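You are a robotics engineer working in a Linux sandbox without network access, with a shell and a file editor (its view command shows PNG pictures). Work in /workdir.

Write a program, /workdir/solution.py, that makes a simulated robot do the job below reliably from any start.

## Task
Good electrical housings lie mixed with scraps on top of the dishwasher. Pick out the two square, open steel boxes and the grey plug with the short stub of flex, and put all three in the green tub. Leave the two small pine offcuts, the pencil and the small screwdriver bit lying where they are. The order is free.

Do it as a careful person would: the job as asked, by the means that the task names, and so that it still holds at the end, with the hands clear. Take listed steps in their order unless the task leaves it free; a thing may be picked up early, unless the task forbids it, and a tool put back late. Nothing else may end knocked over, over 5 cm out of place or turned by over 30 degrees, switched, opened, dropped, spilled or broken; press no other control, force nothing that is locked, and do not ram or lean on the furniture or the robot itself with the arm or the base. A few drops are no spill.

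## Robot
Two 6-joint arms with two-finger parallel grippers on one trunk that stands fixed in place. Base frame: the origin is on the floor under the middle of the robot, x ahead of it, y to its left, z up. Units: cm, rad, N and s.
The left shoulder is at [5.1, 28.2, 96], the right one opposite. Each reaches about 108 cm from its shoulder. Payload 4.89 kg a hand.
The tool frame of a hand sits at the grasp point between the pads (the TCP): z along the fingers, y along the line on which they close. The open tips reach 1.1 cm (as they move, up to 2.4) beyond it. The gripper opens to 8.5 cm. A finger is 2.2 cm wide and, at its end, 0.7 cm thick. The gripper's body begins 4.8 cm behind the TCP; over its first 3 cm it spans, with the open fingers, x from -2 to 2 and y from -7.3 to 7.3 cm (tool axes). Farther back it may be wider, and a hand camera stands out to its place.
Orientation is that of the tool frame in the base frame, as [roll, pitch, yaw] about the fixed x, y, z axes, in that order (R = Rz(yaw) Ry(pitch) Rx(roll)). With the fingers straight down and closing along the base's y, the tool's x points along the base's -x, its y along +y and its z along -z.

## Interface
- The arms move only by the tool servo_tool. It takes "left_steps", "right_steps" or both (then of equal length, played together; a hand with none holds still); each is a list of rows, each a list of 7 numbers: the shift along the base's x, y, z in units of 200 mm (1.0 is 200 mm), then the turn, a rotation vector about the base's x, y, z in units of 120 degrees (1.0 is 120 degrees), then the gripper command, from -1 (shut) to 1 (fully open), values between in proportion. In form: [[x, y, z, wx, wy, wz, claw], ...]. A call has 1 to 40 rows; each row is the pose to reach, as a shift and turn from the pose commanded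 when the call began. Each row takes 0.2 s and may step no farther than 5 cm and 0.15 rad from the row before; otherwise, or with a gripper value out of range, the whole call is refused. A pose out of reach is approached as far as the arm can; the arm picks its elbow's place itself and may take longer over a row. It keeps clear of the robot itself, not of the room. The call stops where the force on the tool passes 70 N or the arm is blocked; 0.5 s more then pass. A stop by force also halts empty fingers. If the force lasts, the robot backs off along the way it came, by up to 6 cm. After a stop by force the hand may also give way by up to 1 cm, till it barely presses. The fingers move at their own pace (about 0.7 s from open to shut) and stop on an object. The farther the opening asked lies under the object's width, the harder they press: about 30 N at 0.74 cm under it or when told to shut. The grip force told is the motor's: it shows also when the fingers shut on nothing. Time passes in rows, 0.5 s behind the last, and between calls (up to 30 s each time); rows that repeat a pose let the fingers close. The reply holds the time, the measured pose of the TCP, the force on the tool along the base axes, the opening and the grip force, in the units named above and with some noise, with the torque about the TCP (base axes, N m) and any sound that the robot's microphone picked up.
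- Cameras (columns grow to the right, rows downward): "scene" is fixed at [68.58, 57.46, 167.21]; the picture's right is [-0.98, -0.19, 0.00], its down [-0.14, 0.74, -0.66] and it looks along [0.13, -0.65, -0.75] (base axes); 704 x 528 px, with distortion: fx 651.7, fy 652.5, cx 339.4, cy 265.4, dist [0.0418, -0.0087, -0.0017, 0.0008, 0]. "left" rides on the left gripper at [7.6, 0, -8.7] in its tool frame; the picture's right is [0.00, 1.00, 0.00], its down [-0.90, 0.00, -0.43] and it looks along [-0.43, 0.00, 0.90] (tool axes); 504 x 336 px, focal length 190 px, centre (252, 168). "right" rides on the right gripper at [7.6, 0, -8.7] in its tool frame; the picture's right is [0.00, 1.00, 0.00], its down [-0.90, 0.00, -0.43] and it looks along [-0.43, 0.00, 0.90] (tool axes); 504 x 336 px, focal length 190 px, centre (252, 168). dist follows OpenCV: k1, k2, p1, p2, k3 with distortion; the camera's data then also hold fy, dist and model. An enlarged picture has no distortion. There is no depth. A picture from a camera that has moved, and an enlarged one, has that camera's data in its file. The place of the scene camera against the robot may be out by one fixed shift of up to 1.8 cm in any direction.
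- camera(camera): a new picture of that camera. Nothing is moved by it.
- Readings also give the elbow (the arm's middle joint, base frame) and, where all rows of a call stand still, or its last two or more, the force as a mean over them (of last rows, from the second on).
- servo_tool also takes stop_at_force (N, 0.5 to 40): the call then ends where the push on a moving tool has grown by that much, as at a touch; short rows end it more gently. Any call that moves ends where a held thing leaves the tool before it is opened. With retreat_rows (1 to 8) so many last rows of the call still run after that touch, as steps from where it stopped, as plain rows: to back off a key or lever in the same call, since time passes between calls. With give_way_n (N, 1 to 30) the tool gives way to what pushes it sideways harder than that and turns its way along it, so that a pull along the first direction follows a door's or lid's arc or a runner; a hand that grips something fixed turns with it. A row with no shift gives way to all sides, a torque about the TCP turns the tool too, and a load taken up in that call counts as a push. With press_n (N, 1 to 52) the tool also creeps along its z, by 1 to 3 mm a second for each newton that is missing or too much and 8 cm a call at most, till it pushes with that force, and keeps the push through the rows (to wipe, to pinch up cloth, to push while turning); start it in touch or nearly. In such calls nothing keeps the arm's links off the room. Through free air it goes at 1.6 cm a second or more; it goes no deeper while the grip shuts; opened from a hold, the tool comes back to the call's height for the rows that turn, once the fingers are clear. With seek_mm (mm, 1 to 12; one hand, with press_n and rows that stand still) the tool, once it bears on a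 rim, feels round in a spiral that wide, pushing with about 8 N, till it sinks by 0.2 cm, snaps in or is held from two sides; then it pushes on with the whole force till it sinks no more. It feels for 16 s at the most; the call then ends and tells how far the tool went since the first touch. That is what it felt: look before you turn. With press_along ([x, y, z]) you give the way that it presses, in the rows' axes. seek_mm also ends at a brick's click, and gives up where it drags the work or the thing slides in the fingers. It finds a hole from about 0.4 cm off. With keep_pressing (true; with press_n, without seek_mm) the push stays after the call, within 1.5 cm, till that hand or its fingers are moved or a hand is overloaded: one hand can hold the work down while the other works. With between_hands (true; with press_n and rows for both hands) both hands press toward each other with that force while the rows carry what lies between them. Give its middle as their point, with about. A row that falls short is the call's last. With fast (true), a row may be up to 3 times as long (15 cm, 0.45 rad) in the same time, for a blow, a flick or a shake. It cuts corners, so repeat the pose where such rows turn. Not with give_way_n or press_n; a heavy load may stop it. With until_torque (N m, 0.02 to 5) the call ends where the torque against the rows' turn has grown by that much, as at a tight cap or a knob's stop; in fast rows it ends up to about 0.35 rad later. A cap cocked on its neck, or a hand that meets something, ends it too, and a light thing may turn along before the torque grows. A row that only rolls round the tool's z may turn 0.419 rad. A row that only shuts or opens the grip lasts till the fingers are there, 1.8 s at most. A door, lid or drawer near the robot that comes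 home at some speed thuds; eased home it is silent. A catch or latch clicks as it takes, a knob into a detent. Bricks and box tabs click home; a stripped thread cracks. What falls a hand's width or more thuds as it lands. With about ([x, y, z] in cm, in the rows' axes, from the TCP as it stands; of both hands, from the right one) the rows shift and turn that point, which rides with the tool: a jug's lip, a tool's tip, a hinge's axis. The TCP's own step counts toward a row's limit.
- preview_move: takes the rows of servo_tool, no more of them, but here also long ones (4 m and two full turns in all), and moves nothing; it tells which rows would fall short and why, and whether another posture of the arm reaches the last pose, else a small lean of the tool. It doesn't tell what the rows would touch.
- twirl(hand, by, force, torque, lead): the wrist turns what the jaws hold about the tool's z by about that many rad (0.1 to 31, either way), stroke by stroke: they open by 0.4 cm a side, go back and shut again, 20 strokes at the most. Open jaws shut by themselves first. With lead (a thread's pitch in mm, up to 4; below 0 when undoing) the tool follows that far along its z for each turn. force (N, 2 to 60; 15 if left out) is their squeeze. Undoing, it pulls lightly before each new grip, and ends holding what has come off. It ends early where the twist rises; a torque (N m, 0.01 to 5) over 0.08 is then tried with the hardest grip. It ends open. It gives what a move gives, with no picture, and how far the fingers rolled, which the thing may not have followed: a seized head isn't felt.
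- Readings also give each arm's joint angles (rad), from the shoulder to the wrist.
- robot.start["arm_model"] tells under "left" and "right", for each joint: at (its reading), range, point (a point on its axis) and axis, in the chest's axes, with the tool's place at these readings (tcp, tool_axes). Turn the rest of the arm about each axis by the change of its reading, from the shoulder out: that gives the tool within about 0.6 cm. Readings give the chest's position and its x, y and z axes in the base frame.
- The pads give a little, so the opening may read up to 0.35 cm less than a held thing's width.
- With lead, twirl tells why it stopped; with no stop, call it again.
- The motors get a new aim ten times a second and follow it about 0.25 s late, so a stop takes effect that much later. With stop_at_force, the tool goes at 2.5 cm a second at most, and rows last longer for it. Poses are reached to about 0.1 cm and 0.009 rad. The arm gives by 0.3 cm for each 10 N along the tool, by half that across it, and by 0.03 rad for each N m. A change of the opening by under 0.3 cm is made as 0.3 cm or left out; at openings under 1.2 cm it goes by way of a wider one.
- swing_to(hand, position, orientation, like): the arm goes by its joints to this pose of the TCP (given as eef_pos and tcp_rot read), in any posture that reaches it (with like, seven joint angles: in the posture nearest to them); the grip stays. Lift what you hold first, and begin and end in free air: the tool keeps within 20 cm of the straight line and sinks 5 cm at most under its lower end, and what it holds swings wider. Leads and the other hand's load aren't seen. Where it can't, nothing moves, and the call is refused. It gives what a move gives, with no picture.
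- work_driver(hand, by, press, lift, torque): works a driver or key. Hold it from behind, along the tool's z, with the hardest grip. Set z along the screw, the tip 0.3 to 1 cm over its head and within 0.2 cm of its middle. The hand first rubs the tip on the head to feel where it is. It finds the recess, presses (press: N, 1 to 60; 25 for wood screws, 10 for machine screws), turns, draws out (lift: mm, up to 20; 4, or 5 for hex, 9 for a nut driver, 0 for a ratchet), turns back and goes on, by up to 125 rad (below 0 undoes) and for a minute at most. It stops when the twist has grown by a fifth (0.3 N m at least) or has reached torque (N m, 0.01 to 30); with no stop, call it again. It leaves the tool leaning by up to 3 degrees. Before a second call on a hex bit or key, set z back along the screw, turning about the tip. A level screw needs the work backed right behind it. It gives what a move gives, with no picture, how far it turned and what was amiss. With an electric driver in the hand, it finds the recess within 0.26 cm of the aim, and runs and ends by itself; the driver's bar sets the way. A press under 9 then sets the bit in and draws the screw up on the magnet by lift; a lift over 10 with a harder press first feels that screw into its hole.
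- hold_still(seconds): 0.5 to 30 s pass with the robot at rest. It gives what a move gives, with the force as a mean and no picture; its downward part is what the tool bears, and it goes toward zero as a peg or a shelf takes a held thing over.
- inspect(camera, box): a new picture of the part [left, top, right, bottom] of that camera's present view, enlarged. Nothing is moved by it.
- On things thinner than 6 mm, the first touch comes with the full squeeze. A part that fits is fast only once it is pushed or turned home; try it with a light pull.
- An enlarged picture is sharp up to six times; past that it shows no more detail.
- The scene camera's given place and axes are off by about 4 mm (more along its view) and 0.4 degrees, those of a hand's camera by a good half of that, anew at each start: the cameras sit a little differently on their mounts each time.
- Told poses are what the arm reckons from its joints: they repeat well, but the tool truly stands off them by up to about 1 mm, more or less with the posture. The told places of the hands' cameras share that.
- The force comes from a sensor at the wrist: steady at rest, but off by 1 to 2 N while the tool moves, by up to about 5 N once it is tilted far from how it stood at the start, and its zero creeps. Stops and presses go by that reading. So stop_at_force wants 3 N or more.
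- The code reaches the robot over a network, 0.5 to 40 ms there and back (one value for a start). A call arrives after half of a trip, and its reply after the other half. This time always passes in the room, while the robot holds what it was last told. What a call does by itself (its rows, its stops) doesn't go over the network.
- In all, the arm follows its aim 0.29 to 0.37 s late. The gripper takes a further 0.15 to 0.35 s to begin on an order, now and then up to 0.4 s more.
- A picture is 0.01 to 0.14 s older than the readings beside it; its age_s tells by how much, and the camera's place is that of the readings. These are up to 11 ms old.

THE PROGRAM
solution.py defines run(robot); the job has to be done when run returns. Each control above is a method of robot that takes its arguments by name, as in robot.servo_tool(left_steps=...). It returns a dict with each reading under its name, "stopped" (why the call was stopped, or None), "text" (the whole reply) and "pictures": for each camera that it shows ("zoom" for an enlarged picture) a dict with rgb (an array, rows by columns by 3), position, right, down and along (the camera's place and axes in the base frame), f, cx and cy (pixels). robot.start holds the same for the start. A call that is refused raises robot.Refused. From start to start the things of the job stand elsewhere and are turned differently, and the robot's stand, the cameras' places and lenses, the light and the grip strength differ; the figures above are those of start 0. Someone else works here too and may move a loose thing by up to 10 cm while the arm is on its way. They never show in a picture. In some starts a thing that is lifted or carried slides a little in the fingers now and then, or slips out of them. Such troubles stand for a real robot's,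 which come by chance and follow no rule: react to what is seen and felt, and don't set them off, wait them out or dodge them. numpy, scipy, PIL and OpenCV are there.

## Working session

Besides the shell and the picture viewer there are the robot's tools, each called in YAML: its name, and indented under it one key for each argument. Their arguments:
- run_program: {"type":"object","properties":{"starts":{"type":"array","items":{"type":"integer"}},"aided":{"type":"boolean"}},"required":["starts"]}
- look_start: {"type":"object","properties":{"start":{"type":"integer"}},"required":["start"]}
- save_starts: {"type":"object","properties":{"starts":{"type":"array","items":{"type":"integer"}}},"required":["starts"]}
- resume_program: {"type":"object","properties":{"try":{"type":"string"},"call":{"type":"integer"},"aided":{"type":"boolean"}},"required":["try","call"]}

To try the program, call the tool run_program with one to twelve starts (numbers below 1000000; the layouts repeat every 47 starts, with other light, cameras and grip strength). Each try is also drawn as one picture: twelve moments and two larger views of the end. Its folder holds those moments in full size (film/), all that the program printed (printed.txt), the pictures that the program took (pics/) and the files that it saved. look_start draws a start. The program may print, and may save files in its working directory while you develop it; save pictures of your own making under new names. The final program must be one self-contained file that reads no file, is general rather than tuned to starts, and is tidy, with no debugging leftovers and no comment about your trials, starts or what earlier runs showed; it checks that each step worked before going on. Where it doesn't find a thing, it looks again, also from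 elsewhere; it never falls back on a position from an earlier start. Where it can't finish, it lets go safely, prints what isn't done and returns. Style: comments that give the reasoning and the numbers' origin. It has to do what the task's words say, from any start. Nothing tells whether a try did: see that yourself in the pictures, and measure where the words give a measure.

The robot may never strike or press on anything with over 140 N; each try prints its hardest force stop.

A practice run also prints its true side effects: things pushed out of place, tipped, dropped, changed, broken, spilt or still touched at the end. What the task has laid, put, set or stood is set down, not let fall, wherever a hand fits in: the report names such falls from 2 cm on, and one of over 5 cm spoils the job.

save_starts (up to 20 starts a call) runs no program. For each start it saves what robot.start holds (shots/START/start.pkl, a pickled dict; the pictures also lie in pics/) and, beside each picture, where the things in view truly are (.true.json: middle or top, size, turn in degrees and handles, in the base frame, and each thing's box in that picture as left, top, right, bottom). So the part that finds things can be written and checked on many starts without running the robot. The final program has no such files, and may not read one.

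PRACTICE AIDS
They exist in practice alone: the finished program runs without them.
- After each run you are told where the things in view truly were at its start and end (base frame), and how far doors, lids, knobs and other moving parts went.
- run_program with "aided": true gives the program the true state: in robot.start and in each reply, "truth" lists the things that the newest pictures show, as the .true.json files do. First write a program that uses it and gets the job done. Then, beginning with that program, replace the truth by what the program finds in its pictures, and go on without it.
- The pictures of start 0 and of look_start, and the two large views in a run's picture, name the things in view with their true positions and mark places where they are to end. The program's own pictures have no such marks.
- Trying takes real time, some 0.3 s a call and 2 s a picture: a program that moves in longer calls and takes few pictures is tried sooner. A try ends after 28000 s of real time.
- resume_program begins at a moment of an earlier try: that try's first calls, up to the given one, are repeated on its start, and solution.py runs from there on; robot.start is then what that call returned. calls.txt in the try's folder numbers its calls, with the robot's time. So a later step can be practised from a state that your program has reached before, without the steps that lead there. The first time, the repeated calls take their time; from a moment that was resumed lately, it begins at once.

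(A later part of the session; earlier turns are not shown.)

```bash
cd /workdir; sed -n 420,820p solution.py
```

```text
def lies_elsewhere(view, thing):
    """Whether a thing matches clearly better up to 8 cm away than within 1.2 cm of its pose."""
    scores, _ = match([view], thing.kind.marks, thing.pose, (8, 8), range(-15, 16, 5), 5, 0.4)
    return scores.max() > scores[40 - 6:40 + 7, 40 - 6:40 + 7].max() + 0.1


def find_bay(views):
    """The frame of the dishwasher's top, which the robot faces from about 70 cm, or None."""
    scores, pose_at = match(views, BAY_MARKS, pose(70, 0, TOP), (14, 16), np.arange(-6, 7, 1.0), 4)
    return pose_at(peak(scores)) if scores.max() > 0.2 else None    # five times the least score


def find_things(views, kind, frame, span, count):
    """The best few places for a kind of thing."""
    scores, pose_at = match(views, kind.marks, frame, span, np.arange(0, kind.symmetry, 5), 5)
    found = []
    for _ in range(count):
        i, j = peak(scores)
        found.append(refine(views, kind, pose_at((i, j))))
        scores[max(i - 15, 0):i + 16, max(j - 15, 0):j + 16] = 0    # no two lie within 3 cm
    return found


def patches(mask, scale, height):
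    """The blots of a flattened mask as solids of this height, without specks under 1 cm across."""
    outlines, _ = cv2.findContours(mask.astype(np.uint8), cv2.RETR_EXTERNAL,
                                   cv2.CHAIN_APPROX_SIMPLE)
    middle = (np.array(mask.shape) - 1) / 2
    return [np.insert((outline[:, 0, ::-1] - middle) / scale, 2, height, axis=1)
            for outline in outlines if cv2.minEnclosingCircle(outline)[1] > 0.5 * scale]


def find_scraps(views, bay):
    """Whatever shows outlines or the colour of pine on the top, as solids."""
    frame = bay @ pose(*BAY_MIDDLE)
    cues = cue_maps(views, frame @ pose(z=SCRAP_HEIGHT / 2), (5 * (BAY_HALF - 2)).astype(int), 5)
    mask = (np.abs(cues["edge"]) > 0.4) | (cues["brass"] > 0.5)
    return [apply(frame, solid) for solid in patches(mask, 5, SCRAP_HEIGHT)]


@functools.lru_cache(maxsize=None)
def tub_corners():
    """The tub's hull: the foot, then the mouth, with the corners rounded by 1 cm."""
    ways = np.array([(math.cos(a), math.sin(a)) for a in np.radians(np.arange(15, 360, 30))])
    return np.array([(*(np.sign(way) * (TUB_HALF - 1 - inset) + way), z)
                     for z, inset in ((0, 0.4), (TUB_HEIGHT, 0)) for way in ways])


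def tub_misfit(views, tub):
    """How badly the tub at this pose explains the green in the views: 0 is perfect."""
    hull = apply(tub, tub_corners())
    core = apply(tub, tub_corners() * [0.85, 0.8, 0.6])     # may be too dark, or hold things
    wrong, whole = 0.0, 2 * LEAST_GREEN     # so that a sliver of the tub decides nothing
    for view in views:
        expected = view.shadow(hull)
        missed = np.maximum(expected - view.in_green, 0) * (1 - 0.7 * view.shadow(core))
        wrong += ((missed + np.maximum(view.vivid - expected, 0)) * view.open).sum()
        whole += (view.in_green * view.open).sum()
    return wrong / whole


def tub_unmoved(view, tub):
    """Whether a view agrees with the tub's pose, give or take the error of the cameras."""
    shifts = itertools.product((-0.7, 0, 0.7), repeat=2)
    return min(tub_misfit([view], pose(x, y) @ tub) for x, y in shifts) < TUB_IN_PLACE


def find_tub(views, around):
    """The pose at which the tub's hull best covers the green pixels, or None."""
    def misfit(place):      # 5 degrees move the tub's corners about as far as 1 cm does
        return tub_misfit(views, pose(place[0], place[1], TOP, rz=5 * place[2]))

    if sum((view.green * view.open).sum() for view in views) < LEAST_GREEN:
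        return None
    # Every view that sees the middle of the tub sees green there.
    middle = around @ pose(z=TUB_HEIGHT / 2)
    votes = sum(view.flatten((2 * view.in_green - 1) * view.open, middle, (35, 35), 1)
                for view in views)
    x, y, _ = apply(middle, [[*np.subtract(peak(blur(votes, 4)), 35), 0]])[0]
    fits = [optimize.minimize(misfit, start, method="Nelder-Mead", options={
                "initial_simplex": np.vstack([start, start + 3 * np.eye(3)]),
                "xatol": 0.05, "fatol": 1e-3})
            for start in np.array([(x, y, yaw / 5) for yaw in (0, 45, 90, 135)])]
    best = min(fits, key=lambda fit: fit.fun)
    x, y, yaw = best.x * [1, 1, 5]
    return pose(x, y, TOP, rz=yaw) if best.fun < TUB_RECOGNISED else None


def tub_contents(view, tub):
    """The red in the tub's inside, which has next to none of its own, and what lies there."""
    half = (5 * (TUB_HALF - TUB_WALL)).astype(int)
    frame = tub @ pose(z=TUB_WALL + BOX_HEIGHT)
    colours = blur(view.flatten(view.picture["rgb"].astype(np.float32), frame, half, 5), 1.5)
    seen = view.flatten(view.open, frame, half, 5) > 0.99
    grey = seen & (colours[..., 0] > 0.65 * (colours[..., 1] + 8))
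    # A box's rim mirrors the green, so the box is wider than its grey patch.
    solids = patches(ndimage.binary_dilation(grey, iterations=2), 5, TUB_WALL + BOX_HEIGHT)
    return np.log(15 + seen * colours[..., 0]), solids

# ---------------------------------------------------------------------------- planning
# A "place" is a pose of the tool as six numbers: x, y, z, its lean from the vertical (a
# rotation vector about x and y) and its yaw.  The yaw follows the last joint, so a straight
# line between two places never winds that joint past its end.

MAP_CORNER, MAP_CELL, MAP_SIZE = np.array([0.0, -100.0]), 0.2, (800, 1000)
CEILING = 135.0     # no way over the top needs to be higher than this
HOVER = 10.5        # from this far back the camera sees a thing whole beside the fingers
APPROACH = np.array([pose(z=-back) for back in np.linspace(0, HOVER, 8)])
HEADROOM = 2.5      # under a travelling hand; allows for a load that has slid down a little
STRAIGHT_IN = 5.0   # the last part of the way into the tub, in which the hand does not turn


class Room:
    """A map of how high everything stands, each convex solid widened by a margin."""

    def __init__(self, solids, margin, floor=TOP):
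        self.margin = margin
        self.height = np.full(MAP_SIZE, floor, np.float32)
        for solid in sorted(solids, key=lambda solid: solid[:, 2].max()):
            cells = np.rint((solid[:, :2] - MAP_CORNER) / MAP_CELL)
            outline = cv2.convexHull(cells[:, ::-1].astype(np.int32, order="C"))
            top = max(float(solid[:, 2].max()), floor)
            cv2.fillConvexPoly(self.height, outline, top)
            cv2.polylines(self.height, [outline], True, top, round(2 * margin / MAP_CELL))

    def lift(self, frames, points):
        """How far each frame must rise for its points to be clear; below 0 if they are."""
        points = np.c_[points, np.ones(len(points))].T.astype(np.float32)
        x, y, z = (frames[..., axis, :].astype(np.float32) @ points for axis in range(3))
        row, column = (np.rint((along - corner) / MAP_CELL).astype(np.int32)
                       for along, corner in zip((x, y), MAP_CORNER.tolist()))
        return (self.height.take(row * MAP_SIZE[1] + column, mode="clip") - z).max(axis=-1)

    def wrist_lift(self, joints, radius=WRIST_RADIUS):
        """The same for the wrist: a disc under each joint, as wide and as low as its housing."""
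        frames = np.tile(np.eye(4), (*joints.shape[:-1], 1, 1))
        frames[..., :3, 3] = joints
        disc = ring(radius - self.margin, -radius, 12)
        return self.lift(frames, disc).max(axis=-1)


def compose(places):
    """Tool poses from places."""
    places = np.atleast_2d(places)
    turns = (Rotation.from_rotvec(np.radians(places[:, 3:] * [1, 1, 0]))
             * Rotation.from_rotvec(np.radians(places[:, 3:] * [0, 0, 1])))
    tools = np.tile(FINGERS_DOWN, (len(places), 1, 1))
    tools[:, :3, :3] = turns.as_matrix() @ FINGERS_DOWN[:3, :3]
    tools[:, :3, 3] = places[:, :3]
    return tools


def decompose(arm, tool):
    """The place of a tool pose."""
    axis = np.cross([0, 0, -1], tool[:3, 2])
    sine = np.linalg.norm(axis)
    lean = axis * math.atan2(sine, -tool[2, 2]) / max(sine, 1e-9)
    upright = Rotation.from_rotvec(-lean).as_matrix() @ tool[:3, :3]
    yaw = math.degrees(math.atan2(-upright[1, 0], -upright[0, 0]))
    twist = posture(arm, tool)[1]
    return np.array([*tool[:3, 3], *np.degrees(lean[:2]), twist + (yaw - twist + 180) % 360 - 180])


def posture(arm, tools):
    """For tool poses: the reach to spare, the last joint's angle, and the wrist's three joints."""
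    across, along = tools[..., :3, 0], tools[..., :3, 2]
    last = tools[..., :3, 3] - TOOL_LENGTH * along
    x, y = np.moveaxis(last[..., :2] - BASE[arm], -1, 0)
    azimuth = np.arctan2(y, x) - INWARD[arm] * np.arcsin(WRIST_ASIDE / np.hypot(x, y))
    aside = np.stack([-np.sin(azimuth), np.cos(azimuth), 0 * azimuth], -1)
    ahead = np.cross(along, aside)
    ahead /= np.linalg.norm(ahead, axis=-1, keepdims=True)
    middle = last - WRIST_AHEAD * ahead
    first = middle - INWARD[arm] * WRIST_ASIDE * aside
    spare = ARM_LENGTH - REACH_RESERVE - np.linalg.norm(first - [*BASE[arm], SHOULDER_Z], axis=-1)
    twist = np.arctan2((np.cross(ahead, across) * along).sum(-1), -(ahead * across).sum(-1))
    return spare, np.degrees(twist), np.stack([first, middle, last], -2)


def fits(arm, tools, points, room):
    """Which tool poses the arm reaches with its wrist and these points of the hand clear."""
    spare, twist, joints = posture(arm, tools)
    return ((spare >= 0) & (np.abs(twist) <= MAX_TWIST) & (room.wrist_lift(joints) <= 0)
            & (room.lift(tools, points) <= 0))


def outward_lean(arm, spots):
    """The lean by one degree that points the fingers away from the arm's base."""
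    outward = spots[..., :2] - BASE[arm]
    return outward[..., ::-1] * [1, -1] / np.linalg.norm(outward, axis=-1, keepdims=True)


def within_reach(arm, places):
    """The places, with the hand leaning back toward the robot wherever the arm is too short."""
    places = np.array(places, float)
    for _ in range(120):
        short = posture(arm, compose(places))[0] < -0.1
        if not short.any():
            return places
        places[short, 3:5] += 0.5 * outward_lean(arm, places[short])
    raise Setback(f"the way leads out of the {arm} arm's reach")


def paced(places, step, turn):
    """Places along a polyline, at most this many cm and degrees apart."""
    places = np.asarray(places, float)
    changes = np.diff(places, axis=0)
    times = np.maximum(np.linalg.norm(changes[:, :3], axis=1) / step,
                       np.linalg.norm(changes[:, 3:], axis=1) / turn)
    times = np.r_[0, np.cumsum(times + 1e-6)]
    ticks = np.linspace(0, times[-1], math.ceil(times[-1]) + 1)
    return np.stack([np.interp(ticks, times, column) for column in places.T], axis=1)


def route(arm, start, goal, points, room):
    """Places from one to another: up, across no higher than what lies between asks, and down."""
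    for detour in (0, 8, 16):       # what cannot be passed over is passed on the robot's side
        places = paced([start, (start + goal) / 2 - [detour, 0, 0, 0, 0, 0], goal], 1.2, 5.0)
        for _ in range(2):          # a higher hand has to lean more, and may then need more height
            tools = compose(within_reach(arm, places))
            # The ends were chosen with the wrist's full margin; on the way it may use some.
            needed = places[:, 2] + np.maximum(
                room.lift(tools, points) + HEADROOM,
                room.wrist_lift(posture(arm, tools)[2], WRIST_RADIUS - 1))
            hump = np.minimum(np.maximum.accumulate(needed),
                              np.maximum.accumulate(needed[::-1])[::-1])
            places[:, 2] = np.clip(places[:, 2], hump, CEILING)
        if places[:, 2].max() < CEILING:
            return np.vstack([places, goal])
    raise Setback("there is no clear way for the hand")


def grip_fits(arm, frame, grip, room):
    """Whether the hand can come straight in to a grip on a thing at this pose, and shut."""
    approach = frame @ grip.tool @ APPROACH
    return (fits(arm, approach[0], hand_points(grip.width), room)
            and fits(arm, approach, hand_points(grip.opening), room).all())


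def lowest_release(arm, kind, grip, tub, room, keep_free):
    """The tool pose that holds a thing lowest in the tub.

    The hand only fits with its fingers closing along the tub, and mostly has to lean to reach
    it.  For each spot, lean and yaw of the hand the map tells how deep it gets.  The cost is the
    thing's height, with small additions for holding it level, away from the long walls, and so
    that a length of the floor stays free for the next.
    """
    load = apply(np.linalg.inv(grip.tool), np.vstack(kind.parts))
    body = load[:len(kind.parts[0])].mean(axis=0)
    hand = np.vstack([hand_points(grip.width), hand_points(grip.release)])
    inside = TUB_HALF - TUB_WALL - room.margin

    def settle(trials):
        trials = np.atleast_2d(trials.T)
        tools = compose(np.c_[np.zeros((len(trials), 3)), trials[:, 2:]])
        spots = apply(tub, trials[:, :3] * [1, 1, 0])
        tools[:, :2, 3] = (spots - apply(tools, [body])[:, 0])[:, :2]
        tools[:, 2, 3] = np.maximum(room.lift(tools, hand) + 0.3, room.lift(tools, load))
        return tools

    def judge(trials):
        """By how much each trial breaks the limits of the arm and the tub, and its cost."""
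        tools = settle(trials)
        spare, twist, joints = posture(arm, pose(z=STRAIGHT_IN) @ tools)
        x, y, _ = np.moveaxis(apply(np.linalg.inv(tub) @ tools, load), -1, 0)
        length, width = np.abs(x).max(axis=1), np.abs(y).max(axis=1)
        breach = sum(np.maximum(excess, 0) for excess in (
            -spare, (np.abs(twist) - MAX_TWIST) / 5, room.wrist_lift(joints) + STRAIGHT_IN,
            length - inside[0], width - inside[1]))
        tilt = np.degrees(np.arccos(np.clip(tools[:, 2, :3] @ grip.tool[2, :3], -1, 1)))
        free = inside[0] + np.maximum(x.min(axis=1), -x.max(axis=1))
        return breach, (apply(tools, [body])[:, 0, 2] + 20 * breach
                        + 0.02 * tilt + 0.1 * np.maximum(tilt - 40, 0)
                        + 0.5 * np.maximum(width - inside[1] + 1, 0)
                        + 0.4 * np.maximum(keep_free - free, 0))

    searches = [optimize.differential_evolution(
                    lambda trials: judge(trials)[1],
                    [(-5, 5), (-3, 3), (-50, 50), (-60, 20), yaws], popsize=14, maxiter=100,
                    tol=0, atol=0.03, vectorized=True, updating="deferred", polish=False, seed=0)
                for yaws in ((-180, -60), (-60, 60), (60, 180))]
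    best = min(searches, key=lambda search: search.fun)
    if judge(best.x)[0][0] > 0.2:
        raise Setback(f"the {kind.name} cannot be held over the tub")
    return settle(best.x)[0]


def viewpoint(arm, target, height, points, room):
    """A tool pose whose camera looks down on a point from this height, as steeply as it can."""
    lean = outward_lean(arm, target)
    trials = np.array(list(itertools.product(range(0, 31, 2), (0, 3, 6), range(0, 51, 5),
                                             range(-180, 180, 20))), float)
    back, extra, angle, yaw = trials.T
    cameras = target + np.c_[np.outer(back, lean[::-1] * [1, -1]), height + extra]
    tools = compose(np.c_[cameras, np.outer(angle, lean), yaw])
    tools[:, :3, 3] -= tools[:, :3, :3] @ CAMERA
    # The picture is wide, but free of the fingers only for 25 degrees either side of a ray
    # that leans toward them by 9.
    x, y, z = np.einsum("nij,ni->jn", tools[:, :3, :3], target - cameras)
    upward, sideways = np.degrees(np.arctan2(x, z)) + 9, np.degrees(np.arctan2(y, z))
    costs = (back + extra + np.maximum(np.abs(upward) - 6, 0) + np.abs(yaw) / 90
             + 0.5 * np.maximum(np.abs(sideways) - 20, 0) + 1000 * (posture(arm, tools)[0] < 0))
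    for index in np.argsort(costs)[:1000]:
        if fits(arm, tools[index], points + [0, 0, HEADROOM], room):
            return tools[index]
    raise Setback("there is no place to look from")


def free_spot(arm, thing, grip, taker, bay, solids):
    """A pose on the top at which one arm can lay a thing and another grip it well, or None."""
    frames = np.array([bay @ pose(x, y) for x in range(4, 44, 2) for y in range(-26, 26, 2)])
    frames = (frames[:, None] @ [pose(rz=yaw) for yaw in range(0, 360, 20)]).reshape(-1, 4, 4)
    spare, twist, _ = posture(arm, frames @ grip.tool)
    # Up to 84 cm from its base an arm reaches with upright fingers, also a hand's height up.
    distance = np.linalg.norm(frames[:, :2, 3] - BASE[taker], axis=1).clip(84)
    costs = (distance + 0.3 * np.linalg.norm(frames[:, :2, 3] - thing.pose[:2, 3], axis=1)
             + 0.02 * np.abs(twist - posture(arm, thing.pose @ grip.tool)[1]))
    underside = np.vstack(thing.kind.parts + [[(0, 0, 0)]]) * [1, 1, 0] + [0, 0, 0.1]
    for margin, effort in ((3.0, 0.0), (1.5, 0.0), (1.5, 1.0), (0.6, 1.5)):
        easy = [other for other in thing.kind.grips if other.cost <= thing.kind.least_cost + effort]
        room = Room(solids, min(margin, 1.2))
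        free = (Room(solids, margin).lift(frames, underside) <= 0) & (spare >= 0) & (distance < 100)
        for frame in frames[free][np.argsort(costs[free])]:
            if (grip_fits(arm, frame, grip, room)
                    and any(grip_fits(taker, frame, other, room) for other in easy)):
                return frame
    return None

# ---------------------------------------------------------------------------- moving

TOUCH = 4.0         # above the force sensor's noise in motion, and far too little to harm
FREE_STEP, LOADED_STEP, NEAR_STEP, TOUCH_STEP = 4.0, 2.0, 0.5, 0.2      # cm a row
TURN_STEP = 6.0     # a row may turn by 8.6 degrees
CALL_ROWS = 24      # so that one call turns by less than half a turn


class Hand:
    """One arm: its moves, its camera and what it holds."""

    def __init__(self, robot, arm):
        self.robot, self.arm, self.reading = robot, arm, robot.start
        self.opening = FULL_OPENING
        self.kind = self.grip = None
        # In front of the cabinets, clear of the other wrist when that reaches across the top.
        self.rest = pose(46, -45 * INWARD[arm], 118) @ FINGERS_DOWN

    def read(self, name):
        return self.reading[f"{self.arm}_{name}"]

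    @property
    def tool(self):
        tool = pose(*self.read("eef_pos"))
        tool[:3, :3] = Rotation.from_euler("xyz", self.read("tcp_rot")).as_matrix()
        return tool

    @property
    def load(self):
        """The held thing's solids in the tool frame."""
        parts = self.kind.parts if self.kind else []
        return [apply(np.linalg.inv(self.grip.tool), part) for part in parts]

    @property
    def bulk(self):
        """All that travels with the tool, whatever the opening."""
        return np.vstack([hand_points(0), hand_points(FULL_OPENING), *self.load])

    def play(self, tools, **guard):
        """Send tool poses as rows; gives the reason for a stop, or None."""
        start, claw = self.tool, 2 * self.opening / FULL_OPENING - 1
        shifts = (tools[:, :3, 3] - start[:3, 3]) / 20
        turns = Rotation.from_matrix(tools[:, :3, :3] @ start[:3, :3].T).as_rotvec()
        rows = np.c_[shifts, np.degrees(turns) / 120, np.full(len(tools), claw)].tolist()
        try:
            self.reading = self.robot.servo_tool(**{f"{self.arm}_steps": rows}, **guard)
        except self.robot.Refused as refusal:
            raise Setback(f"a move was refused ({refusal})") from refusal
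        stopped = self.reading["stopped"]
        if self.kind and (self.read("width") < self.grip.width / 2
                          or "left the tool" in (stopped or "")):
            name, self.kind = self.kind.name, None
            raise Setback(f"the {name} slipped from the {self.arm} hand")
        return stopped

    def follow(self, places, step, **guard):
        """Move through places at so many cm a row; gives the reason for a stop, or None."""
        here = decompose(self.arm, self.tool)
        path = within_reach(self.arm, paced(np.vstack([here, places]), 0.5, 2.0)[1:])
        tools = compose(paced(np.vstack([here, path]), step, TURN_STEP)[1:])
        for first in range(0, len(tools), CALL_ROWS):
            rows = tools[first:first + CALL_ROWS]
            stopped = self.play(np.array([*rows, rows[-1]]), **guard)   # to let the arm settle
            if stopped:
                return stopped
        return None

    def go(self, places, step):
        """Move through free air."""
        stopped = self.follow(places, step)
        if stopped or gap(self.tool, compose(places)[-1])[0] > 1.0:
            raise Setback(f"the {self.arm} hand did not get where it was sent ({stopped})")
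```

```bash
cd /workdir; sed -n 820,1210p solution.py; cp solution.py dev/final_b.py
```

```text
            raise Setback(f"the {self.arm} hand did not get where it was sent ({stopped})")

    def straight(self, tool, step):
        self.go(decompose(self.arm, tool), step)

    def feel(self, tool, step):
        """Move straight to a pose, but only till something is touched; tells whether it was."""
        return bool(self.follow(decompose(self.arm, tool), step, stop_at_force=TOUCH))

    def set_opening(self, opening):
        self.opening = opening
        self.play(np.array([self.tool] * 3))

    def let_go(self):
        self.kind = None
        self.set_opening(self.grip.release)

    def look(self, box=None):
        """A view of the hand's camera; with a box, of that part enlarged."""
        if box is None:
            picture = self.robot.camera(camera=self.arm)["pictures"][self.arm]
        else:
            picture = self.robot.inspect(camera=self.arm, box=box)["pictures"]["zoom"]
        covering = finger_parts(self.read("width")) + self.load
        return View(picture, [apply(self.tool, part) for part in covering])

    def look_at(self, point, radius):
        """An enlarged view of a ball round a point."""
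        camera = self.tool @ pose(*CAMERA) @ CAMERA_AXES
        x, y, depth = apply(np.linalg.inv(camera), [point])[0]
        half = np.array([1.5, 1]) * min(PICTURE_HALF[1], FOCAL_LENGTH * radius / depth)
        middle = np.clip(PICTURE_HALF + FOCAL_LENGTH * np.array([x, y]) / depth,
                         half, 2 * PICTURE_HALF - half)
        return self.look([int(edge) for edge in (*(middle - half), *(middle + half))])


# ---------------------------------------------------------------------------- the job

WANTED = ["box", "box", "plug"]     # the light plug goes in last, on top
# Scores of a match.  A thing in plain view gives 0.7 to 0.9, and 0.5 in dim light or half
# hidden; the bare top gives about 0.3, and the dark patches on the front rail up to 0.6.
CLEAR, CONFIRMED, LIKELY, POSSIBLE = 0.65, 0.5, 0.45, 0.33
EASY_GRIP = 1.7     # above a kind's cheapest grip: pitched by 20 degrees and tight, no worse
MOVED = 9.0         # with the margin for travel, more than anything gets moved by others
TUB_MARGIN = 0.6    # to the tub's walls: twice the error of a hand camera's place
NEW_IN_TUB = 12.0   # square cm: half the face of the plug, the smallest of the three
WIDTH_SLACK = 0.6   # of a grip: the pads give by up to 0.35 cm, and a thing may sit askew
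DEPTH_SLACK = 0.7   # fingers that stop this short still have over a centimetre of the thing
MAX_STEPS, MAX_SETBACKS = 60, 10    # in all, and in a row
# x, y (toward the arm's own side), z and lean of the TCP, for the front and the back of the top.
SURVEY_PLACES = np.array([(72, 17, 116, 4), (88, 14, 113, 22)])
# The middle and half the depth of each quarter of the top and each half of the front rail, on
# which a fallen thing may have come to rest.
SEARCH_AREAS = [(35, 13, 0, 15), (12, 13, 0, 15), (12, -14, 0, 15), (35, -14, 0, 15),
                (-4, -14, RAIL_HEIGHT, 6), (-4, 13, RAIL_HEIGHT, 6)]


class Job:
    def __init__(self, robot):
        self.hands = [Hand(robot, arm) for arm in ("right", "left")]
        self.bay = self.tub = self.inside = None
        self.things, self.scraps, self.contents = [], [], []
        self.missing = list(WANTED)         # what is not yet in the tub
        self.carried = None                 # the thing picked up last, as it lay, till it is in
        self.failures = collections.Counter()       # of each grip
        self.setbacks = 0                   # since the last thing went into the tub
        self.searches = 0                   # that have shown nothing clear
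        self.surveyed = self.tub_doubted = False

    # ------------------------------------------------------------------ getting about

    def solids(self, but=None):
        solids = [solid for thing in self.things if thing is not but for solid in thing.solids]
        if self.bay is not None:
            solids += furniture(self.bay)
        if self.tub is not None:
            solids += tub_solids(self.tub) + [apply(self.tub, part) for part in self.contents]
        return solids

    def travel_room(self):
        """The room with wide margins; the tub may have been moved since it was last seen."""
        solids = self.solids()
        if self.tub is not None:
            solids.append(apply(self.tub, tub_corners() * [*(1 + MOVED / TUB_HALF), 1]))
        return Room(solids, 2.0, TOP + SCRAP_HEIGHT)

    def travel(self, hand, goal):
        """Take a hand somewhere, after the other one has left the top."""
        for other in self.hands:
            if other is not hand and goal is not hand.rest and gap(other.tool, other.rest)[0] > 10:
                self.travel(other, other.rest)
        ends = [decompose(hand.arm, tool) for tool in (hand.tool, goal)]
        hand.go(route(hand.arm, *ends, hand.bulk, self.travel_room()),
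                LOADED_STEP if hand.kind else FREE_STEP)

    def nearest_hand(self, point):
        return min(self.hands, key=lambda hand: math.dist(BASE[hand.arm], point[:2]))

    @property
    def placer(self):
        """The hand that reaches into the tub."""
        return self.nearest_hand(self.tub[:3, 3])

    # ------------------------------------------------------------------ looking

    def look_down(self, hand, point, height, radius):
        self.travel(hand, viewpoint(hand.arm, point, height, hand.bulk, self.travel_room()))
        return hand.look_at(point, radius)

    def survey(self):
        """Find everything anew, from two places over each half of the top."""
        views = []
        # While setbacks go on, every other survey is made from other places.
        shift = [(0, 0, 0, 0), (-5, -6, 4, 4), (3, 3, 2, 5)][self.setbacks // 2 % 3]
        for hand in self.hands:
            hand.opening, inward = FULL_OPENING, INWARD[hand.arm]
            for x, y, z, lean in SURVEY_PLACES + shift:
                self.travel(hand, pose(x, -inward * y, z, ry=-lean) @ FINGERS_DOWN)
                # The part of the picture above the fingers, toward the middle of the top.
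                views.append(hand.look([84 + 30 * inward, 0, 420 + 30 * inward, 224]))
        if self.bay is None:
            self.bay = find_bay(views)
        if self.bay is None:
            raise Setback("the dishwasher's top is not seen")
        middle = self.bay @ pose(*BAY_MIDDLE)
        if not self.locate_tub(views, middle):
            raise Setback("the tub is not seen")
        self.things = []
        self.note_things(views, middle, BAY_HALF, LIKELY)
        for view in views:
            view.hide([apply(self.tub, tub_corners())]
                      + [solid for thing in self.things for solid in thing.solids])
        self.scraps = find_scraps(views, self.bay)
        self.surveyed = True

    def search(self):
        """Look steeply down on one area after another, for what the survey has not shown."""
        for x, y, z, depth in SEARCH_AREAS:
            frame = self.bay @ pose(x, y, z)
            hand = self.nearest_hand(frame[:3, 3])
            view = self.look_down(hand, frame[:3, 3], 32 + 5 * self.searches, 22)
            least_score = POSSIBLE if self.searches else LIKELY
            self.note_things([view], frame, (depth, 16), CLEAR if z else least_score)
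            if self.things:
                break
        if all(thing.score < CLEAR for thing in self.things):
            self.searches += 1

    def on_top(self, name):
        return sum(thing.kind.name == name for thing in self.things)

    def note_things(self, views, frame, span, least_score):
        """Add what the views show on the top; unusual ways of lying count for what is missing."""
        for view in views:
            view.hide([apply(self.tub, tub_corners()[12:])])    # its mouth: that is done with
        found = [thing for name, (usual, *others) in KINDS.items()
                 for kind in [usual] + (others if name in self.missing else [])
                 for thing in find_things(views, kind, frame, span, WANTED.count(name) + 1)]
        # The pale bracket and the rails can look like a part of a thing; none lies in them.
        fixed = Room(furniture(self.bay) + tub_solids(self.tub), 0.5)
        found = [thing for thing in found if fixed.lift(thing.pose, [(0, 0, 0)]) < 0.1]
        # A box that shows its lugs is upright, though its rim alone may score higher.
        found.sort(key=lambda thing: 0.1 * thing.kind.least_cost - thing.score)
        for thing in found:
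            name = thing.kind.name
            expected = WANTED if thing.kind is KINDS[name][0] else self.missing
            if (thing.score > least_score and self.on_top(name) < expected.count(name)
                    and all(gap(thing.pose, other.pose)[0] > 4 for other in self.things)):
                self.things.append(thing)
                self.missing += [name] * (self.on_top(name) - self.missing.count(name))
        base = BASE[self.placer.arm]
        self.things.sort(key=lambda thing: (WANTED.index(thing.kind.name),
                                            math.dist(thing.pose[:2, 3], base)))

    def locate_tub(self, views, around):
        """Update the tub's pose; its two ends look alike, so they keep their names."""
        tub = find_tub(views, around)
        if tub is not None:
            turned = self.tub is not None and gap(tub, self.tub)[1] > 90
            self.tub = tub @ pose(rz=180) if turned else tub
        return tub is not None

    def look_at_tub(self, hand):
        """Measure the tub from straight above; if it has moved, also from higher up."""
        for height, radius in ((18, 15), (22, 25), (18, 15)):
            before = self.tub
            view = self.look_down(hand, apply(before, [(0, 0, TUB_HEIGHT)])[0], height, radius)
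            if self.locate_tub([view], before) and gap(self.tub, before)[0] < 2.5:
                return view
        raise Setback("the tub is not where it stood")

    def look_into_tub(self):
        """Note what lies in the tub; gives the square cm that have changed since last time."""
        self.placer.opening = FULL_OPENING
        view = self.look_at_tub(self.placer)
        before, (self.inside, self.contents) = self.inside, tub_contents(view, self.tub)
        # A spot has changed if its red has by a third; the map has 25 spots a square cm.
        return 0 if before is None else (np.abs(self.inside - before) > 0.3).sum() / 25

    # ------------------------------------------------------------------ handling

    def best_grip(self, hand, thing):
        """The cheapest grip that fits, and its cost; a tight fit and past failures add to it."""
        solids = self.solids(but=thing)
        # A scrap may be only a shadow, and the fingers feel their way; so it forbids no grip.
        rooms = {0.0: Room(solids + self.scraps, 1.2), 0.6: Room(solids + self.scraps, 0.5),
                 2.5: Room(solids, 0.5), 4.0: Room(solids, 0.1)}
        best, least = None, math.inf
        for grip in thing.kind.grips:
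            twist = posture(hand.arm, thing.pose @ grip.tool)[1]
            cost = grip.cost + 0.4 * self.failures[grip] + abs(twist) / 2000
            for extra, room in rooms.items():
                if cost + extra < least and grip_fits(hand.arm, thing.pose, grip, room):
                    best, least = grip, cost + extra
        return best, least

    def pick(self, hand, thing, grip):
        """Grip a thing and lift it off; False if from close by the grip proves not to fit."""
        name, hand.opening = thing.kind.name, grip.opening
        self.failures[grip] += 1    # taken back when the thing has been set down
        self.travel(hand, thing.pose @ grip.tool @ pose(z=-HOVER))
        view = hand.look_at(thing.pose[:3, 3], 12)
        seen = find_again(view, thing.kind, thing.pose)
        if seen.score < CONFIRMED:
            raise Setback(f"the {name} is not where it lay")
        # This view shows little of the tub, so the survey that follows a doubt has the last word.
        self.tub_doubted = not (self.tub_doubted or tub_unmoved(view, self.tub))
        if self.tub_doubted:
            raise Setback("the tub seems to have been moved")
        thing.pose = seen.pose
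        if not grip_fits(hand.arm, thing.pose, grip, Room(self.solids(but=thing), 0.1)):
            return False
        goal = thing.pose @ grip.tool
        hand.straight(goal @ pose(z=-6), LOADED_STEP)
        hand.feel(goal, NEAR_STEP)
        trouble = f"the fingers met something on the way to the {name}"
        if gap(hand.tool, goal)[0] < DEPTH_SLACK:
            hand.set_opening(0)
            narrowest = max(grip.width - WIDTH_SLACK, grip.width / 2)
            # A box that was moved at the last moment may be caught by another of its walls.
            if (narrowest < hand.read("width") < grip.width + WIDTH_SLACK
                    and not lies_elsewhere(hand.look(), thing)):
                self.things.remove(thing)
                hand.kind, hand.grip, self.carried = thing.kind, grip, thing
                hand.straight(pose(z=2) @ hand.tool, NEAR_STEP)
                return True
            hand.set_opening(grip.opening)
            trouble = f"the fingers did not close on the {name} as planned"
        hand.straight(goal @ pose(z=-HOVER), LOADED_STEP)
        raise Setback(trouble)

    def lay_down(self, hand, frame):
        """Lay the held thing on the top at this pose."""
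        thing, goal = Thing(hand.kind, frame, 1.0), frame @ hand.grip.tool
        self.travel(hand, pose(z=SCRAP_HEIGHT + HEADROOM) @ goal)
        hand.feel(pose(z=-0.3) @ goal, TOUCH_STEP)
        hand.let_go()
        self.things.insert(0, thing)
        hand.straight(hand.tool @ pose(z=-HOVER), LOADED_STEP)
        return thing

    def plan_release(self, hand, kind, grip, margin):
        """Where to let go in the tub; the first box leaves room on the floor for the second."""
        keep_free = 2 * BOX_HALF + margin if self.missing.count("box") > 1 else 0
        room = Room(self.solids(), margin)
        return lowest_release(hand.arm, kind, grip, self.tub, room, keep_free)

    def put_in_tub(self, hand, goal):
        """Lower the held thing into the tub by feel; after a miss, try again with more room."""
        kind, margin, steady = hand.kind, TUB_MARGIN, False
        pile = TOP + TUB_WALL + BOX_HEIGHT * (len(WANTED) - len(self.missing))
        for _ in range(5):
            depth = goal[2, 3] - apply(goal, np.vstack(hand.load))[:, 2].min()
            entry = decompose(hand.arm, goal)
            entry[2] = TOP + TUB_HEIGHT + HEADROOM + depth
            self.travel(hand, compose(within_reach(hand.arm, [entry]))[0])
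            if steady or tub_unmoved(hand.look(), self.tub):
                above = pose(z=STRAIGHT_IN) @ goal
                touched = hand.feel(above, NEAR_STEP) or hand.feel(goal, TOUCH_STEP)
                # A touch counts if it comes within half a box's height of the planned depth or
                # of what is already in; higher up it is the tub's rim or wall.
                highest = max(goal[2, 3], pile + depth) + BOX_HEIGHT / 2
                arrived = not touched or hand.tool[2, 3] < highest
                if arrived:
                    hand.let_go()
                way_out = [decompose(hand.arm, above)] if hand.tool[2, 3] < above[2, 3] else []
                hand.go(way_out + [entry], 1.0)
                if arrived:
                    return
                margin += 0.3
            before = self.tub
            self.look_at_tub(hand)
            steady = gap(self.tub, before)[0] < 1.5
            goal = self.plan_release(hand, kind, hand.grip, margin)
        raise Setback(f"the {kind.name} does not go into the tub")

    def choose(self, thing, relayed):
        """The hand and the grip for a thing, and a spot to lay it on if it has to change grips."""
        options = {hand: self.best_grip(hand, thing) for hand in self.hands}
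        handiest = min(options, key=lambda hand: options[hand][1])
        grip = options[handiest][0]
        if grip is None:
            raise Setback(f"no hand can grip the {thing.kind.name}")
        own_grip, cost = options[self.placer]
        if own_grip is None or (not relayed and cost > thing.kind.least_cost + EASY_GRIP):
            spot = free_spot(handiest.arm, thing, grip, self.placer.arm, self.bay,
                             self.solids(but=thing) + self.scraps)
            if spot is not None or own_grip is None:
                return handiest, grip, spot
        return self.placer, own_grip, None

    def fetch(self, thing):
        """Bring a thing into the tub, by way of a free spot if the placing hand needs that."""
        name, relayed = thing.kind.name, False
        for _ in range(5):
            hand, grip, spot = self.choose(thing, relayed)
            goal = self.plan_release(hand, thing.kind, grip, TUB_MARGIN) if spot is None else None
            if not self.pick(hand, thing, grip):
                continue
            if spot is None:
                self.put_in_tub(hand, goal)
                self.failures[grip] -= 1
                self.look_into_tub()
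                if not self.contents:
                    raise Setback(f"the {name} is not seen in the tub")
                self.tick_off(name)
                return
            thing, relayed = self.lay_down(hand, spot), True
            self.failures[grip] -= 1
        raise Setback(f"the {name} does not come to lie where it can be gripped well")

    def tick_off(self, name):
        print(f"The {name} is in the tub.")
        self.missing.remove(name)
        self.carried, self.setbacks = None, 0

    def step(self):
        """Do the next part of the job; tells whether there is nothing more to try."""
        holder = next((hand for hand in self.hands if hand.kind), None)
        if holder:
            self.lay_down(holder, self.carried.pose)
        elif not self.surveyed:
            self.survey()
            name = self.carried and self.carried.kind.name
            if self.on_top(name) < self.missing.count(name) and self.look_into_tub() > NEW_IN_TUB:
                self.tick_off(name)     # it left the hand over the tub
        elif self.inside is None:
            self.look_into_tub()
        elif self.things:
            # A thing that keeps giving trouble must not hold up the others.
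            self.fetch(self.things[self.setbacks // 3 % len(self.things)])
            self.surveyed = bool(self.things)   # at the end, see that nothing is left
        elif self.missing and self.searches < 3:
            self.search()
        else:
            return True
        return False

    def withdraw(self):
        """Put down whatever is still held, and take the hands away."""
        for hand in sorted(self.hands, key=lambda hand: hand.kind is None):
            try:
                if hand.kind:
                    try:
                        self.lay_down(hand, self.carried.pose)
                    except Setback:
                        hand.feel(pose(z=TOP - hand.tool[2, 3]) @ hand.tool, TOUCH_STEP)
                        hand.let_go()
                hand.opening = FULL_OPENING
                self.travel(hand, hand.rest)
            except Setback as setback:
                print(f"While withdrawing, {setback}.")


def run(robot):
    job = Job(robot)
    for _ in range(MAX_STEPS):
        try:
            if job.setbacks >= MAX_SETBACKS or job.step():
                break
        except Setback as setback:
            print(f"Looking again, as {setback}.")
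            job.setbacks += 1
            job.surveyed = False
    job.withdraw()
    if job.missing:
        print("Not done. Not known to be in the tub: " + ", ".join(job.missing) + ".")
    else:
        print("Both boxes and the plug are in the tub.")
```

run_program:
  starts: [30,31,32,33,34,35,36,37,38,39]

```text
start 30: the program ran to its end; ended at 325 s after 130 calls; force stops 0; side effects: none; picture: runs/034_start30/film.png
truly, at the start (base frame, cm): single steel back box middle [79.3, 5.8, 82.9], turned 0.0 degrees; green tub middle [95.0, 12.7, 88.4], turned 0.0 degrees; single steel back box middle [83.0, -21.3, 82.9], turned -162.0 degrees; plug with a flex stub middle [72.2, -21.4, 82.4], turned -14.0 degrees
truly, at the end (base frame, cm): single steel back box middle [98.6, 12.5, 83.3], turned 91.0 degrees; green tub middle [95.0, 12.7, 88.4], turned 0.0 degrees; single steel back box middle [91.0, 13.1, 84.9], turned 90.0 degrees; plug with a flex stub middle [94.8, 11.9, 87.2], turned -92.0 degrees
truly, parts that move: built-in dishwasher program dial turns from 0 (shut) to 240 (open) degrees: 0 at the start, 0 to 0 on the way, 0 at the end; built-in dishwasher door turns from 0 (shut) to 88 (open) degrees: -0 at the start, -0 to -0 on the way, -0 at the end
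Looking again, as the box slipped from the left hand.
The box is in the tub.
Looking again, as the box slipped from the left hand.
Looking again, as the box slipped from the left hand.
The box is in the tub.
The plug is in the tub.
Both boxes and the plug are in the tub.

start 31: the program ran to its end; ended at 200 s after 76 calls; force stops 0; side effects: none; picture: runs/034_start31/film.png
truly, at the start (base frame, cm): single steel back box middle [73.0, 9.1, 82.9], turned 165.0 degrees; green tub middle [90.4, 19.6, 88.4], turned -49.0 degrees; single steel back box middle [87.4, -17.4, 82.9], turned 91.0 degrees; plug with a flex stub middle [74.0, -15.2, 82.4], turned -50.0 degrees
truly, at the end (base frame, cm): single steel back box middle [88.9, 23.2, 83.3], turned 41.0 degrees; green tub middle [90.4, 19.6, 88.4], turned -49.0 degrees; single steel back box middle [89.0, 21.9, 86.8], turned -138.0 degrees; plug with a flex stub middle [92.1, 18.2, 89.7], turned 50.0 degrees
truly, parts that move: built-in dishwasher program dial turns from 0 (shut) to 240 (open) degrees: 0 at the start, 0 to 0 on the way, 0 at the end; built-in dishwasher door turns from 0 (shut) to 88 (open) degrees: -0 at the start, -0 to -0 on the way, -0 at the end; top peninsula drawer slides from 0 (shut) to 400 (open) mm: 0 at the start, 0 to 0 on the way, 0 at the end
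The box is in the tub.
The box is in the tub.
The plug is in the tub.
Both boxes and the plug are in the tub.

start 32: the program ran to its end; ended at 226 s after 87 calls; force stops 0; side effects: none; picture: runs/034_start32/film.png
truly, at the start (base frame, cm): single steel back box middle [78.6, 21.4, 82.9], turned 46.0 degrees; green tub middle [97.1, 20.7, 88.4], turned -101.0 degrees; single steel back box middle [95.0, -12.5, 82.9], turned -86.0 degrees; plug with a flex stub middle [82.9, -10.0, 82.4], turned 130.0 degrees; pine offcut middle [74.7, 7.1, 81.9], turned 62.0 degrees
truly, at the end (base frame, cm): single steel back box middle [96.6, 17.0, 83.3], turned -10.0 degrees; green tub middle [97.1, 20.7, 88.4], turned -101.0 degrees; single steel back box middle [97.2, 17.8, 86.8], turned 172.0 degrees; plug with a flex stub middle [98.2, 21.4, 90.1], turned 163.0 degrees
truly, parts that move: built-in dishwasher program dial turns from 0 (shut) to 240 (open) degrees: 0 at the start, 0 to 0 on the way, 0 at the end; top peninsula drawer slides from 0 (shut) to 400 (open) mm: 0 at the start, 0 to 0 on the way, 0 at the end
The box is in the tub.
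The box is in the tub.
The plug is in the tub.
Both boxes and the plug are in the tub.

start 33: the program ran to its end; ended at 237 s after 89 calls; force stops 0; side effects: none; picture: runs/034_start33/film.png
truly, at the start (base frame, cm): single steel back box middle [80.2, 14.8, 82.9], turned 128.0 degrees; green tub middle [101.7, 12.4, 88.4], turned -172.0 degrees; single steel back box middle [80.3, 4.1, 82.9], turned -95.0 degrees; plug with a flex stub middle [83.5, -17.7, 82.4], turned 137.0 degrees
truly, at the end (base frame, cm): single steel back box middle [91.8, 10.9, 83.3], turned -81.0 degrees; green tub middle [94.9, 11.6, 88.4], turned -172.0 degrees; single steel back box middle [92.9, 11.6, 86.8], turned 95.0 degrees; plug with a flex stub middle [93.6, 10.3, 89.7], turned -70.0 degrees
truly, parts that move: built-in dishwasher program dial turns from 0 (shut) to 240 (open) degrees: 0 at the start, 0 to 0 on the way, 0 at the end
Looking again, as the tub seems to have been moved.
The box is in the tub.
The box is in the tub.
The plug is in the tub.
Both boxes and the plug are in the tub.

start 34: the program ran to its end; ended at 206 s after 77 calls; force stops 0; side effects: none; picture: runs/034_start34/film.png
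truly, at the start (base frame, cm): single steel back box middle [80.9, 12.8, 82.9], turned -22.0 degrees; green tub middle [100.4, 14.9, 88.4], turned 13.0 degrees; single steel back box middle [93.4, -14.6, 82.9], turned 164.0 degrees; plug with a flex stub middle [79.4, -14.7, 82.4], turned 16.0 degrees
truly, at the end (base frame, cm): single steel back box middle [104.1, 15.7, 83.3], turned 104.0 degrees; green tub middle [100.3, 14.9, 88.4], turned 13.0 degrees; single steel back box middle [96.8, 13.7, 83.3], turned 104.0 degrees; plug with a flex stub middle [100.7, 14.9, 86.6], turned -76.0 degrees
truly, parts that move: built-in dishwasher program dial turns from 0 (shut) to 240 (open) degrees: 0 at the start, 0 to 0 on the way, 0 at the end; built-in dishwasher door turns from 0 (shut) to 88 (open) degrees: -0 at the start, -0 to -0 on the way, -0 at the end
The box is in the tub.
The box is in the tub.
The plug is in the tub.
Both boxes and the plug are in the tub.

start 35: the program ran to its end; ended at 258 s after 95 calls; force stops 0; side effects: none; picture: runs/034_start35/film.png
truly, at the start (base frame, cm): single steel back box middle [80.2, 14.4, 82.9], turned 67.0 degrees; green tub middle [102.2, 4.1, 88.4], turned 113.0 degrees; single steel back box middle [86.8, -7.5, 82.9], turned -13.0 degrees; plug with a flex stub middle [74.7, -28.0, 82.4], turned -95.0 degrees
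truly, at the end (base frame, cm): single steel back box middle [103.3, 4.7, 83.3], turned -167.0 degrees; green tub middle [102.2, 4.1, 88.4], turned 113.0 degrees; single steel back box middle [103.1, 3.3, 86.8], turned -152.0 degrees; plug with a flex stub middle [102.7, 4.2, 89.7], turned -167.0 degrees
truly, parts that move: built-in dishwasher program dial turns from 0 (shut) to 240 (open) degrees: 0 at the start, 0 to 0 on the way, 0 at the end; top peninsula drawer slides from 0 (shut) to 400 (open) mm: 0 at the start, 0 to 0 on the way, 0 at the end
The box is in the tub.
The box is in the tub.
The plug is in the tub.
Both boxes and the plug are in the tub.

start 36: the program ran to its end; ended at 344 s after 132 calls; force stops 0; side effects: none; picture: runs/034_start36/film.png
truly, at the start (base frame, cm): single steel back box middle [72.2, 11.0, 82.9], turned 51.0 degrees; green tub middle [92.1, 5.1, 88.4], turned 96.0 degrees; single steel back box middle [91.1, -31.6, 82.9], turned 179.0 degrees; plug with a flex stub middle [77.3, -28.9, 82.4], turned -2.0 degrees
truly, at the end (base frame, cm): single steel back box middle [82.5, 15.2, 83.3], turned -170.0 degrees; green tub middle [83.8, 11.2, 88.4], turned 98.0 degrees; single steel back box middle [84.6, 7.1, 83.3], turned 7.0 degrees; plug with a flex stub middle [85.0, 9.7, 86.9], turned 11.0 degrees
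truly, parts that move: built-in dishwasher program dial turns from 0 (shut) to 240 (open) degrees: 0 at the start, 0 to 0 on the way, 0 at the end; built-in dishwasher door turns from 0 (shut) to 88 (open) degrees: -0 at the start, -0 to -0 on the way, -0 at the end; top peninsula drawer slides from 0 (shut) to 400 (open) mm: 0 at the start, 0 to 0 on the way, 0 at the end
Looking again, as the tub seems to have been moved.
Looking again, as the box slipped from the left hand.
The box is in the tub.
The box is in the tub.
The plug is in the tub.
Both boxes and the plug are in the tub.

start 37: the program ran to its end; ended at 197 s after 75 calls; force stops 0; side effects: none; picture: runs/034_start37/film.png
truly, at the start (base frame, cm): single steel back box middle [74.2, 26.9, 82.9], turned 176.0 degrees; green tub middle [91.8, 19.9, 88.4], turned -145.0 degrees; single steel back box middle [79.8, -5.1, 82.9], turned 82.0 degrees; plug with a flex stub middle [77.3, -20.2, 82.4], turned -18.0 degrees
truly, at the end (base frame, cm): single steel back box middle [88.3, 17.3, 83.3], turned -54.0 degrees; green tub middle [91.7, 19.9, 88.4], turned -145.0 degrees; single steel back box middle [94.3, 21.9, 83.3], turned 125.0 degrees; plug with a flex stub middle [91.7, 20.4, 86.5], turned -59.0 degrees
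truly, parts that move: built-in dishwasher program dial turns from 0 (shut) to 240 (open) degrees: 0 at the start, 0 to 0 on the way, 0 at the end; built-in dishwasher door turns from 0 (shut) to 88 (open) degrees: -0 at the start, -0 to -0 on the way, -0 at the end; top peninsula drawer slides from 0 (shut) to 400 (open) mm: 0 at the start, 0 to 0 on the way, 0 at the end
The box is in the tub.
The box is in the tub.
The plug is in the tub.
Both boxes and the plug are in the tub.

start 38: the program ran to its end; ended at 265 s after 102 calls; force stops 0; side effects: none; picture: runs/034_start38/film.png
truly, at the start (base frame, cm): single steel back box middle [75.2, 21.4, 82.9], turned -72.0 degrees; green tub middle [95.4, 16.9, 88.4], turned 169.0 degrees; single steel back box middle [101.0, -25.6, 82.9], turned 99.0 degrees; plug with a flex stub middle [79.5, -26.6, 82.4], turned -100.0 degrees
truly, at the end (base frame, cm): single steel back box middle [92.5, 17.3, 83.3], turned 79.0 degrees; green tub middle [95.4, 16.9, 88.4], turned 169.0 degrees; single steel back box middle [92.5, 17.6, 86.8], turned -99.0 degrees; plug with a flex stub middle [96.8, 18.6, 86.3], turned -116.0 degrees
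truly, parts that move: built-in dishwasher program dial turns from 0 (shut) to 240 (open) degrees: 0 at the start, 0 to 0 on the way, 0 at the end; built-in dishwasher door turns from 0 (shut) to 88 (open) degrees: -0 at the start, -0 to -0 on the way, -0 at the end; top peninsula drawer slides from 0 (shut) to 400 (open) mm: 0 at the start, 0 to 0 on the way, 0 at the end
The box is in the tub.
The box is in the tub.
The plug is in the tub.
Both boxes and the plug are in the tub.

start 39: the program ran to its end; ended at 256 s after 102 calls; force stops 0; side effects: none; picture: runs/034_start39/film.png
truly, at the start (base frame, cm): single steel back box middle [74.9, 10.3, 82.9], turned 154.0 degrees; green tub middle [87.7, 11.5, 88.4], turned -88.0 degrees; single steel back box middle [92.2, -21.9, 82.9], turned -99.0 degrees; plug with a flex stub middle [75.3, -19.4, 82.4], turned 153.0 degrees
truly, at the end (base frame, cm): single steel back box middle [87.5, 15.7, 83.3], turned -178.0 degrees; green tub middle [87.7, 11.5, 88.4], turned -88.0 degrees; single steel back box middle [88.7, 8.3, 84.9], turned -178.0 degrees; plug with a flex stub middle [88.2, 9.0, 88.9], turned -163.0 degrees
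truly, parts that move: built-in dishwasher program dial turns from 0 (shut) to 240 (open) degrees: 0 at the start, 0 to 0 on the way, 0 at the end; built-in dishwasher door turns from 0 (shut) to 88 (open) degrees: -0 at the start, -0 to -0 on the way, -0 at the end
The box is in the tub.
The box is in the tub.
Looking again, as the fingers did not close on the plug as planned.
The plug is in the tub.
Both boxes and the plug are in the tub.
```

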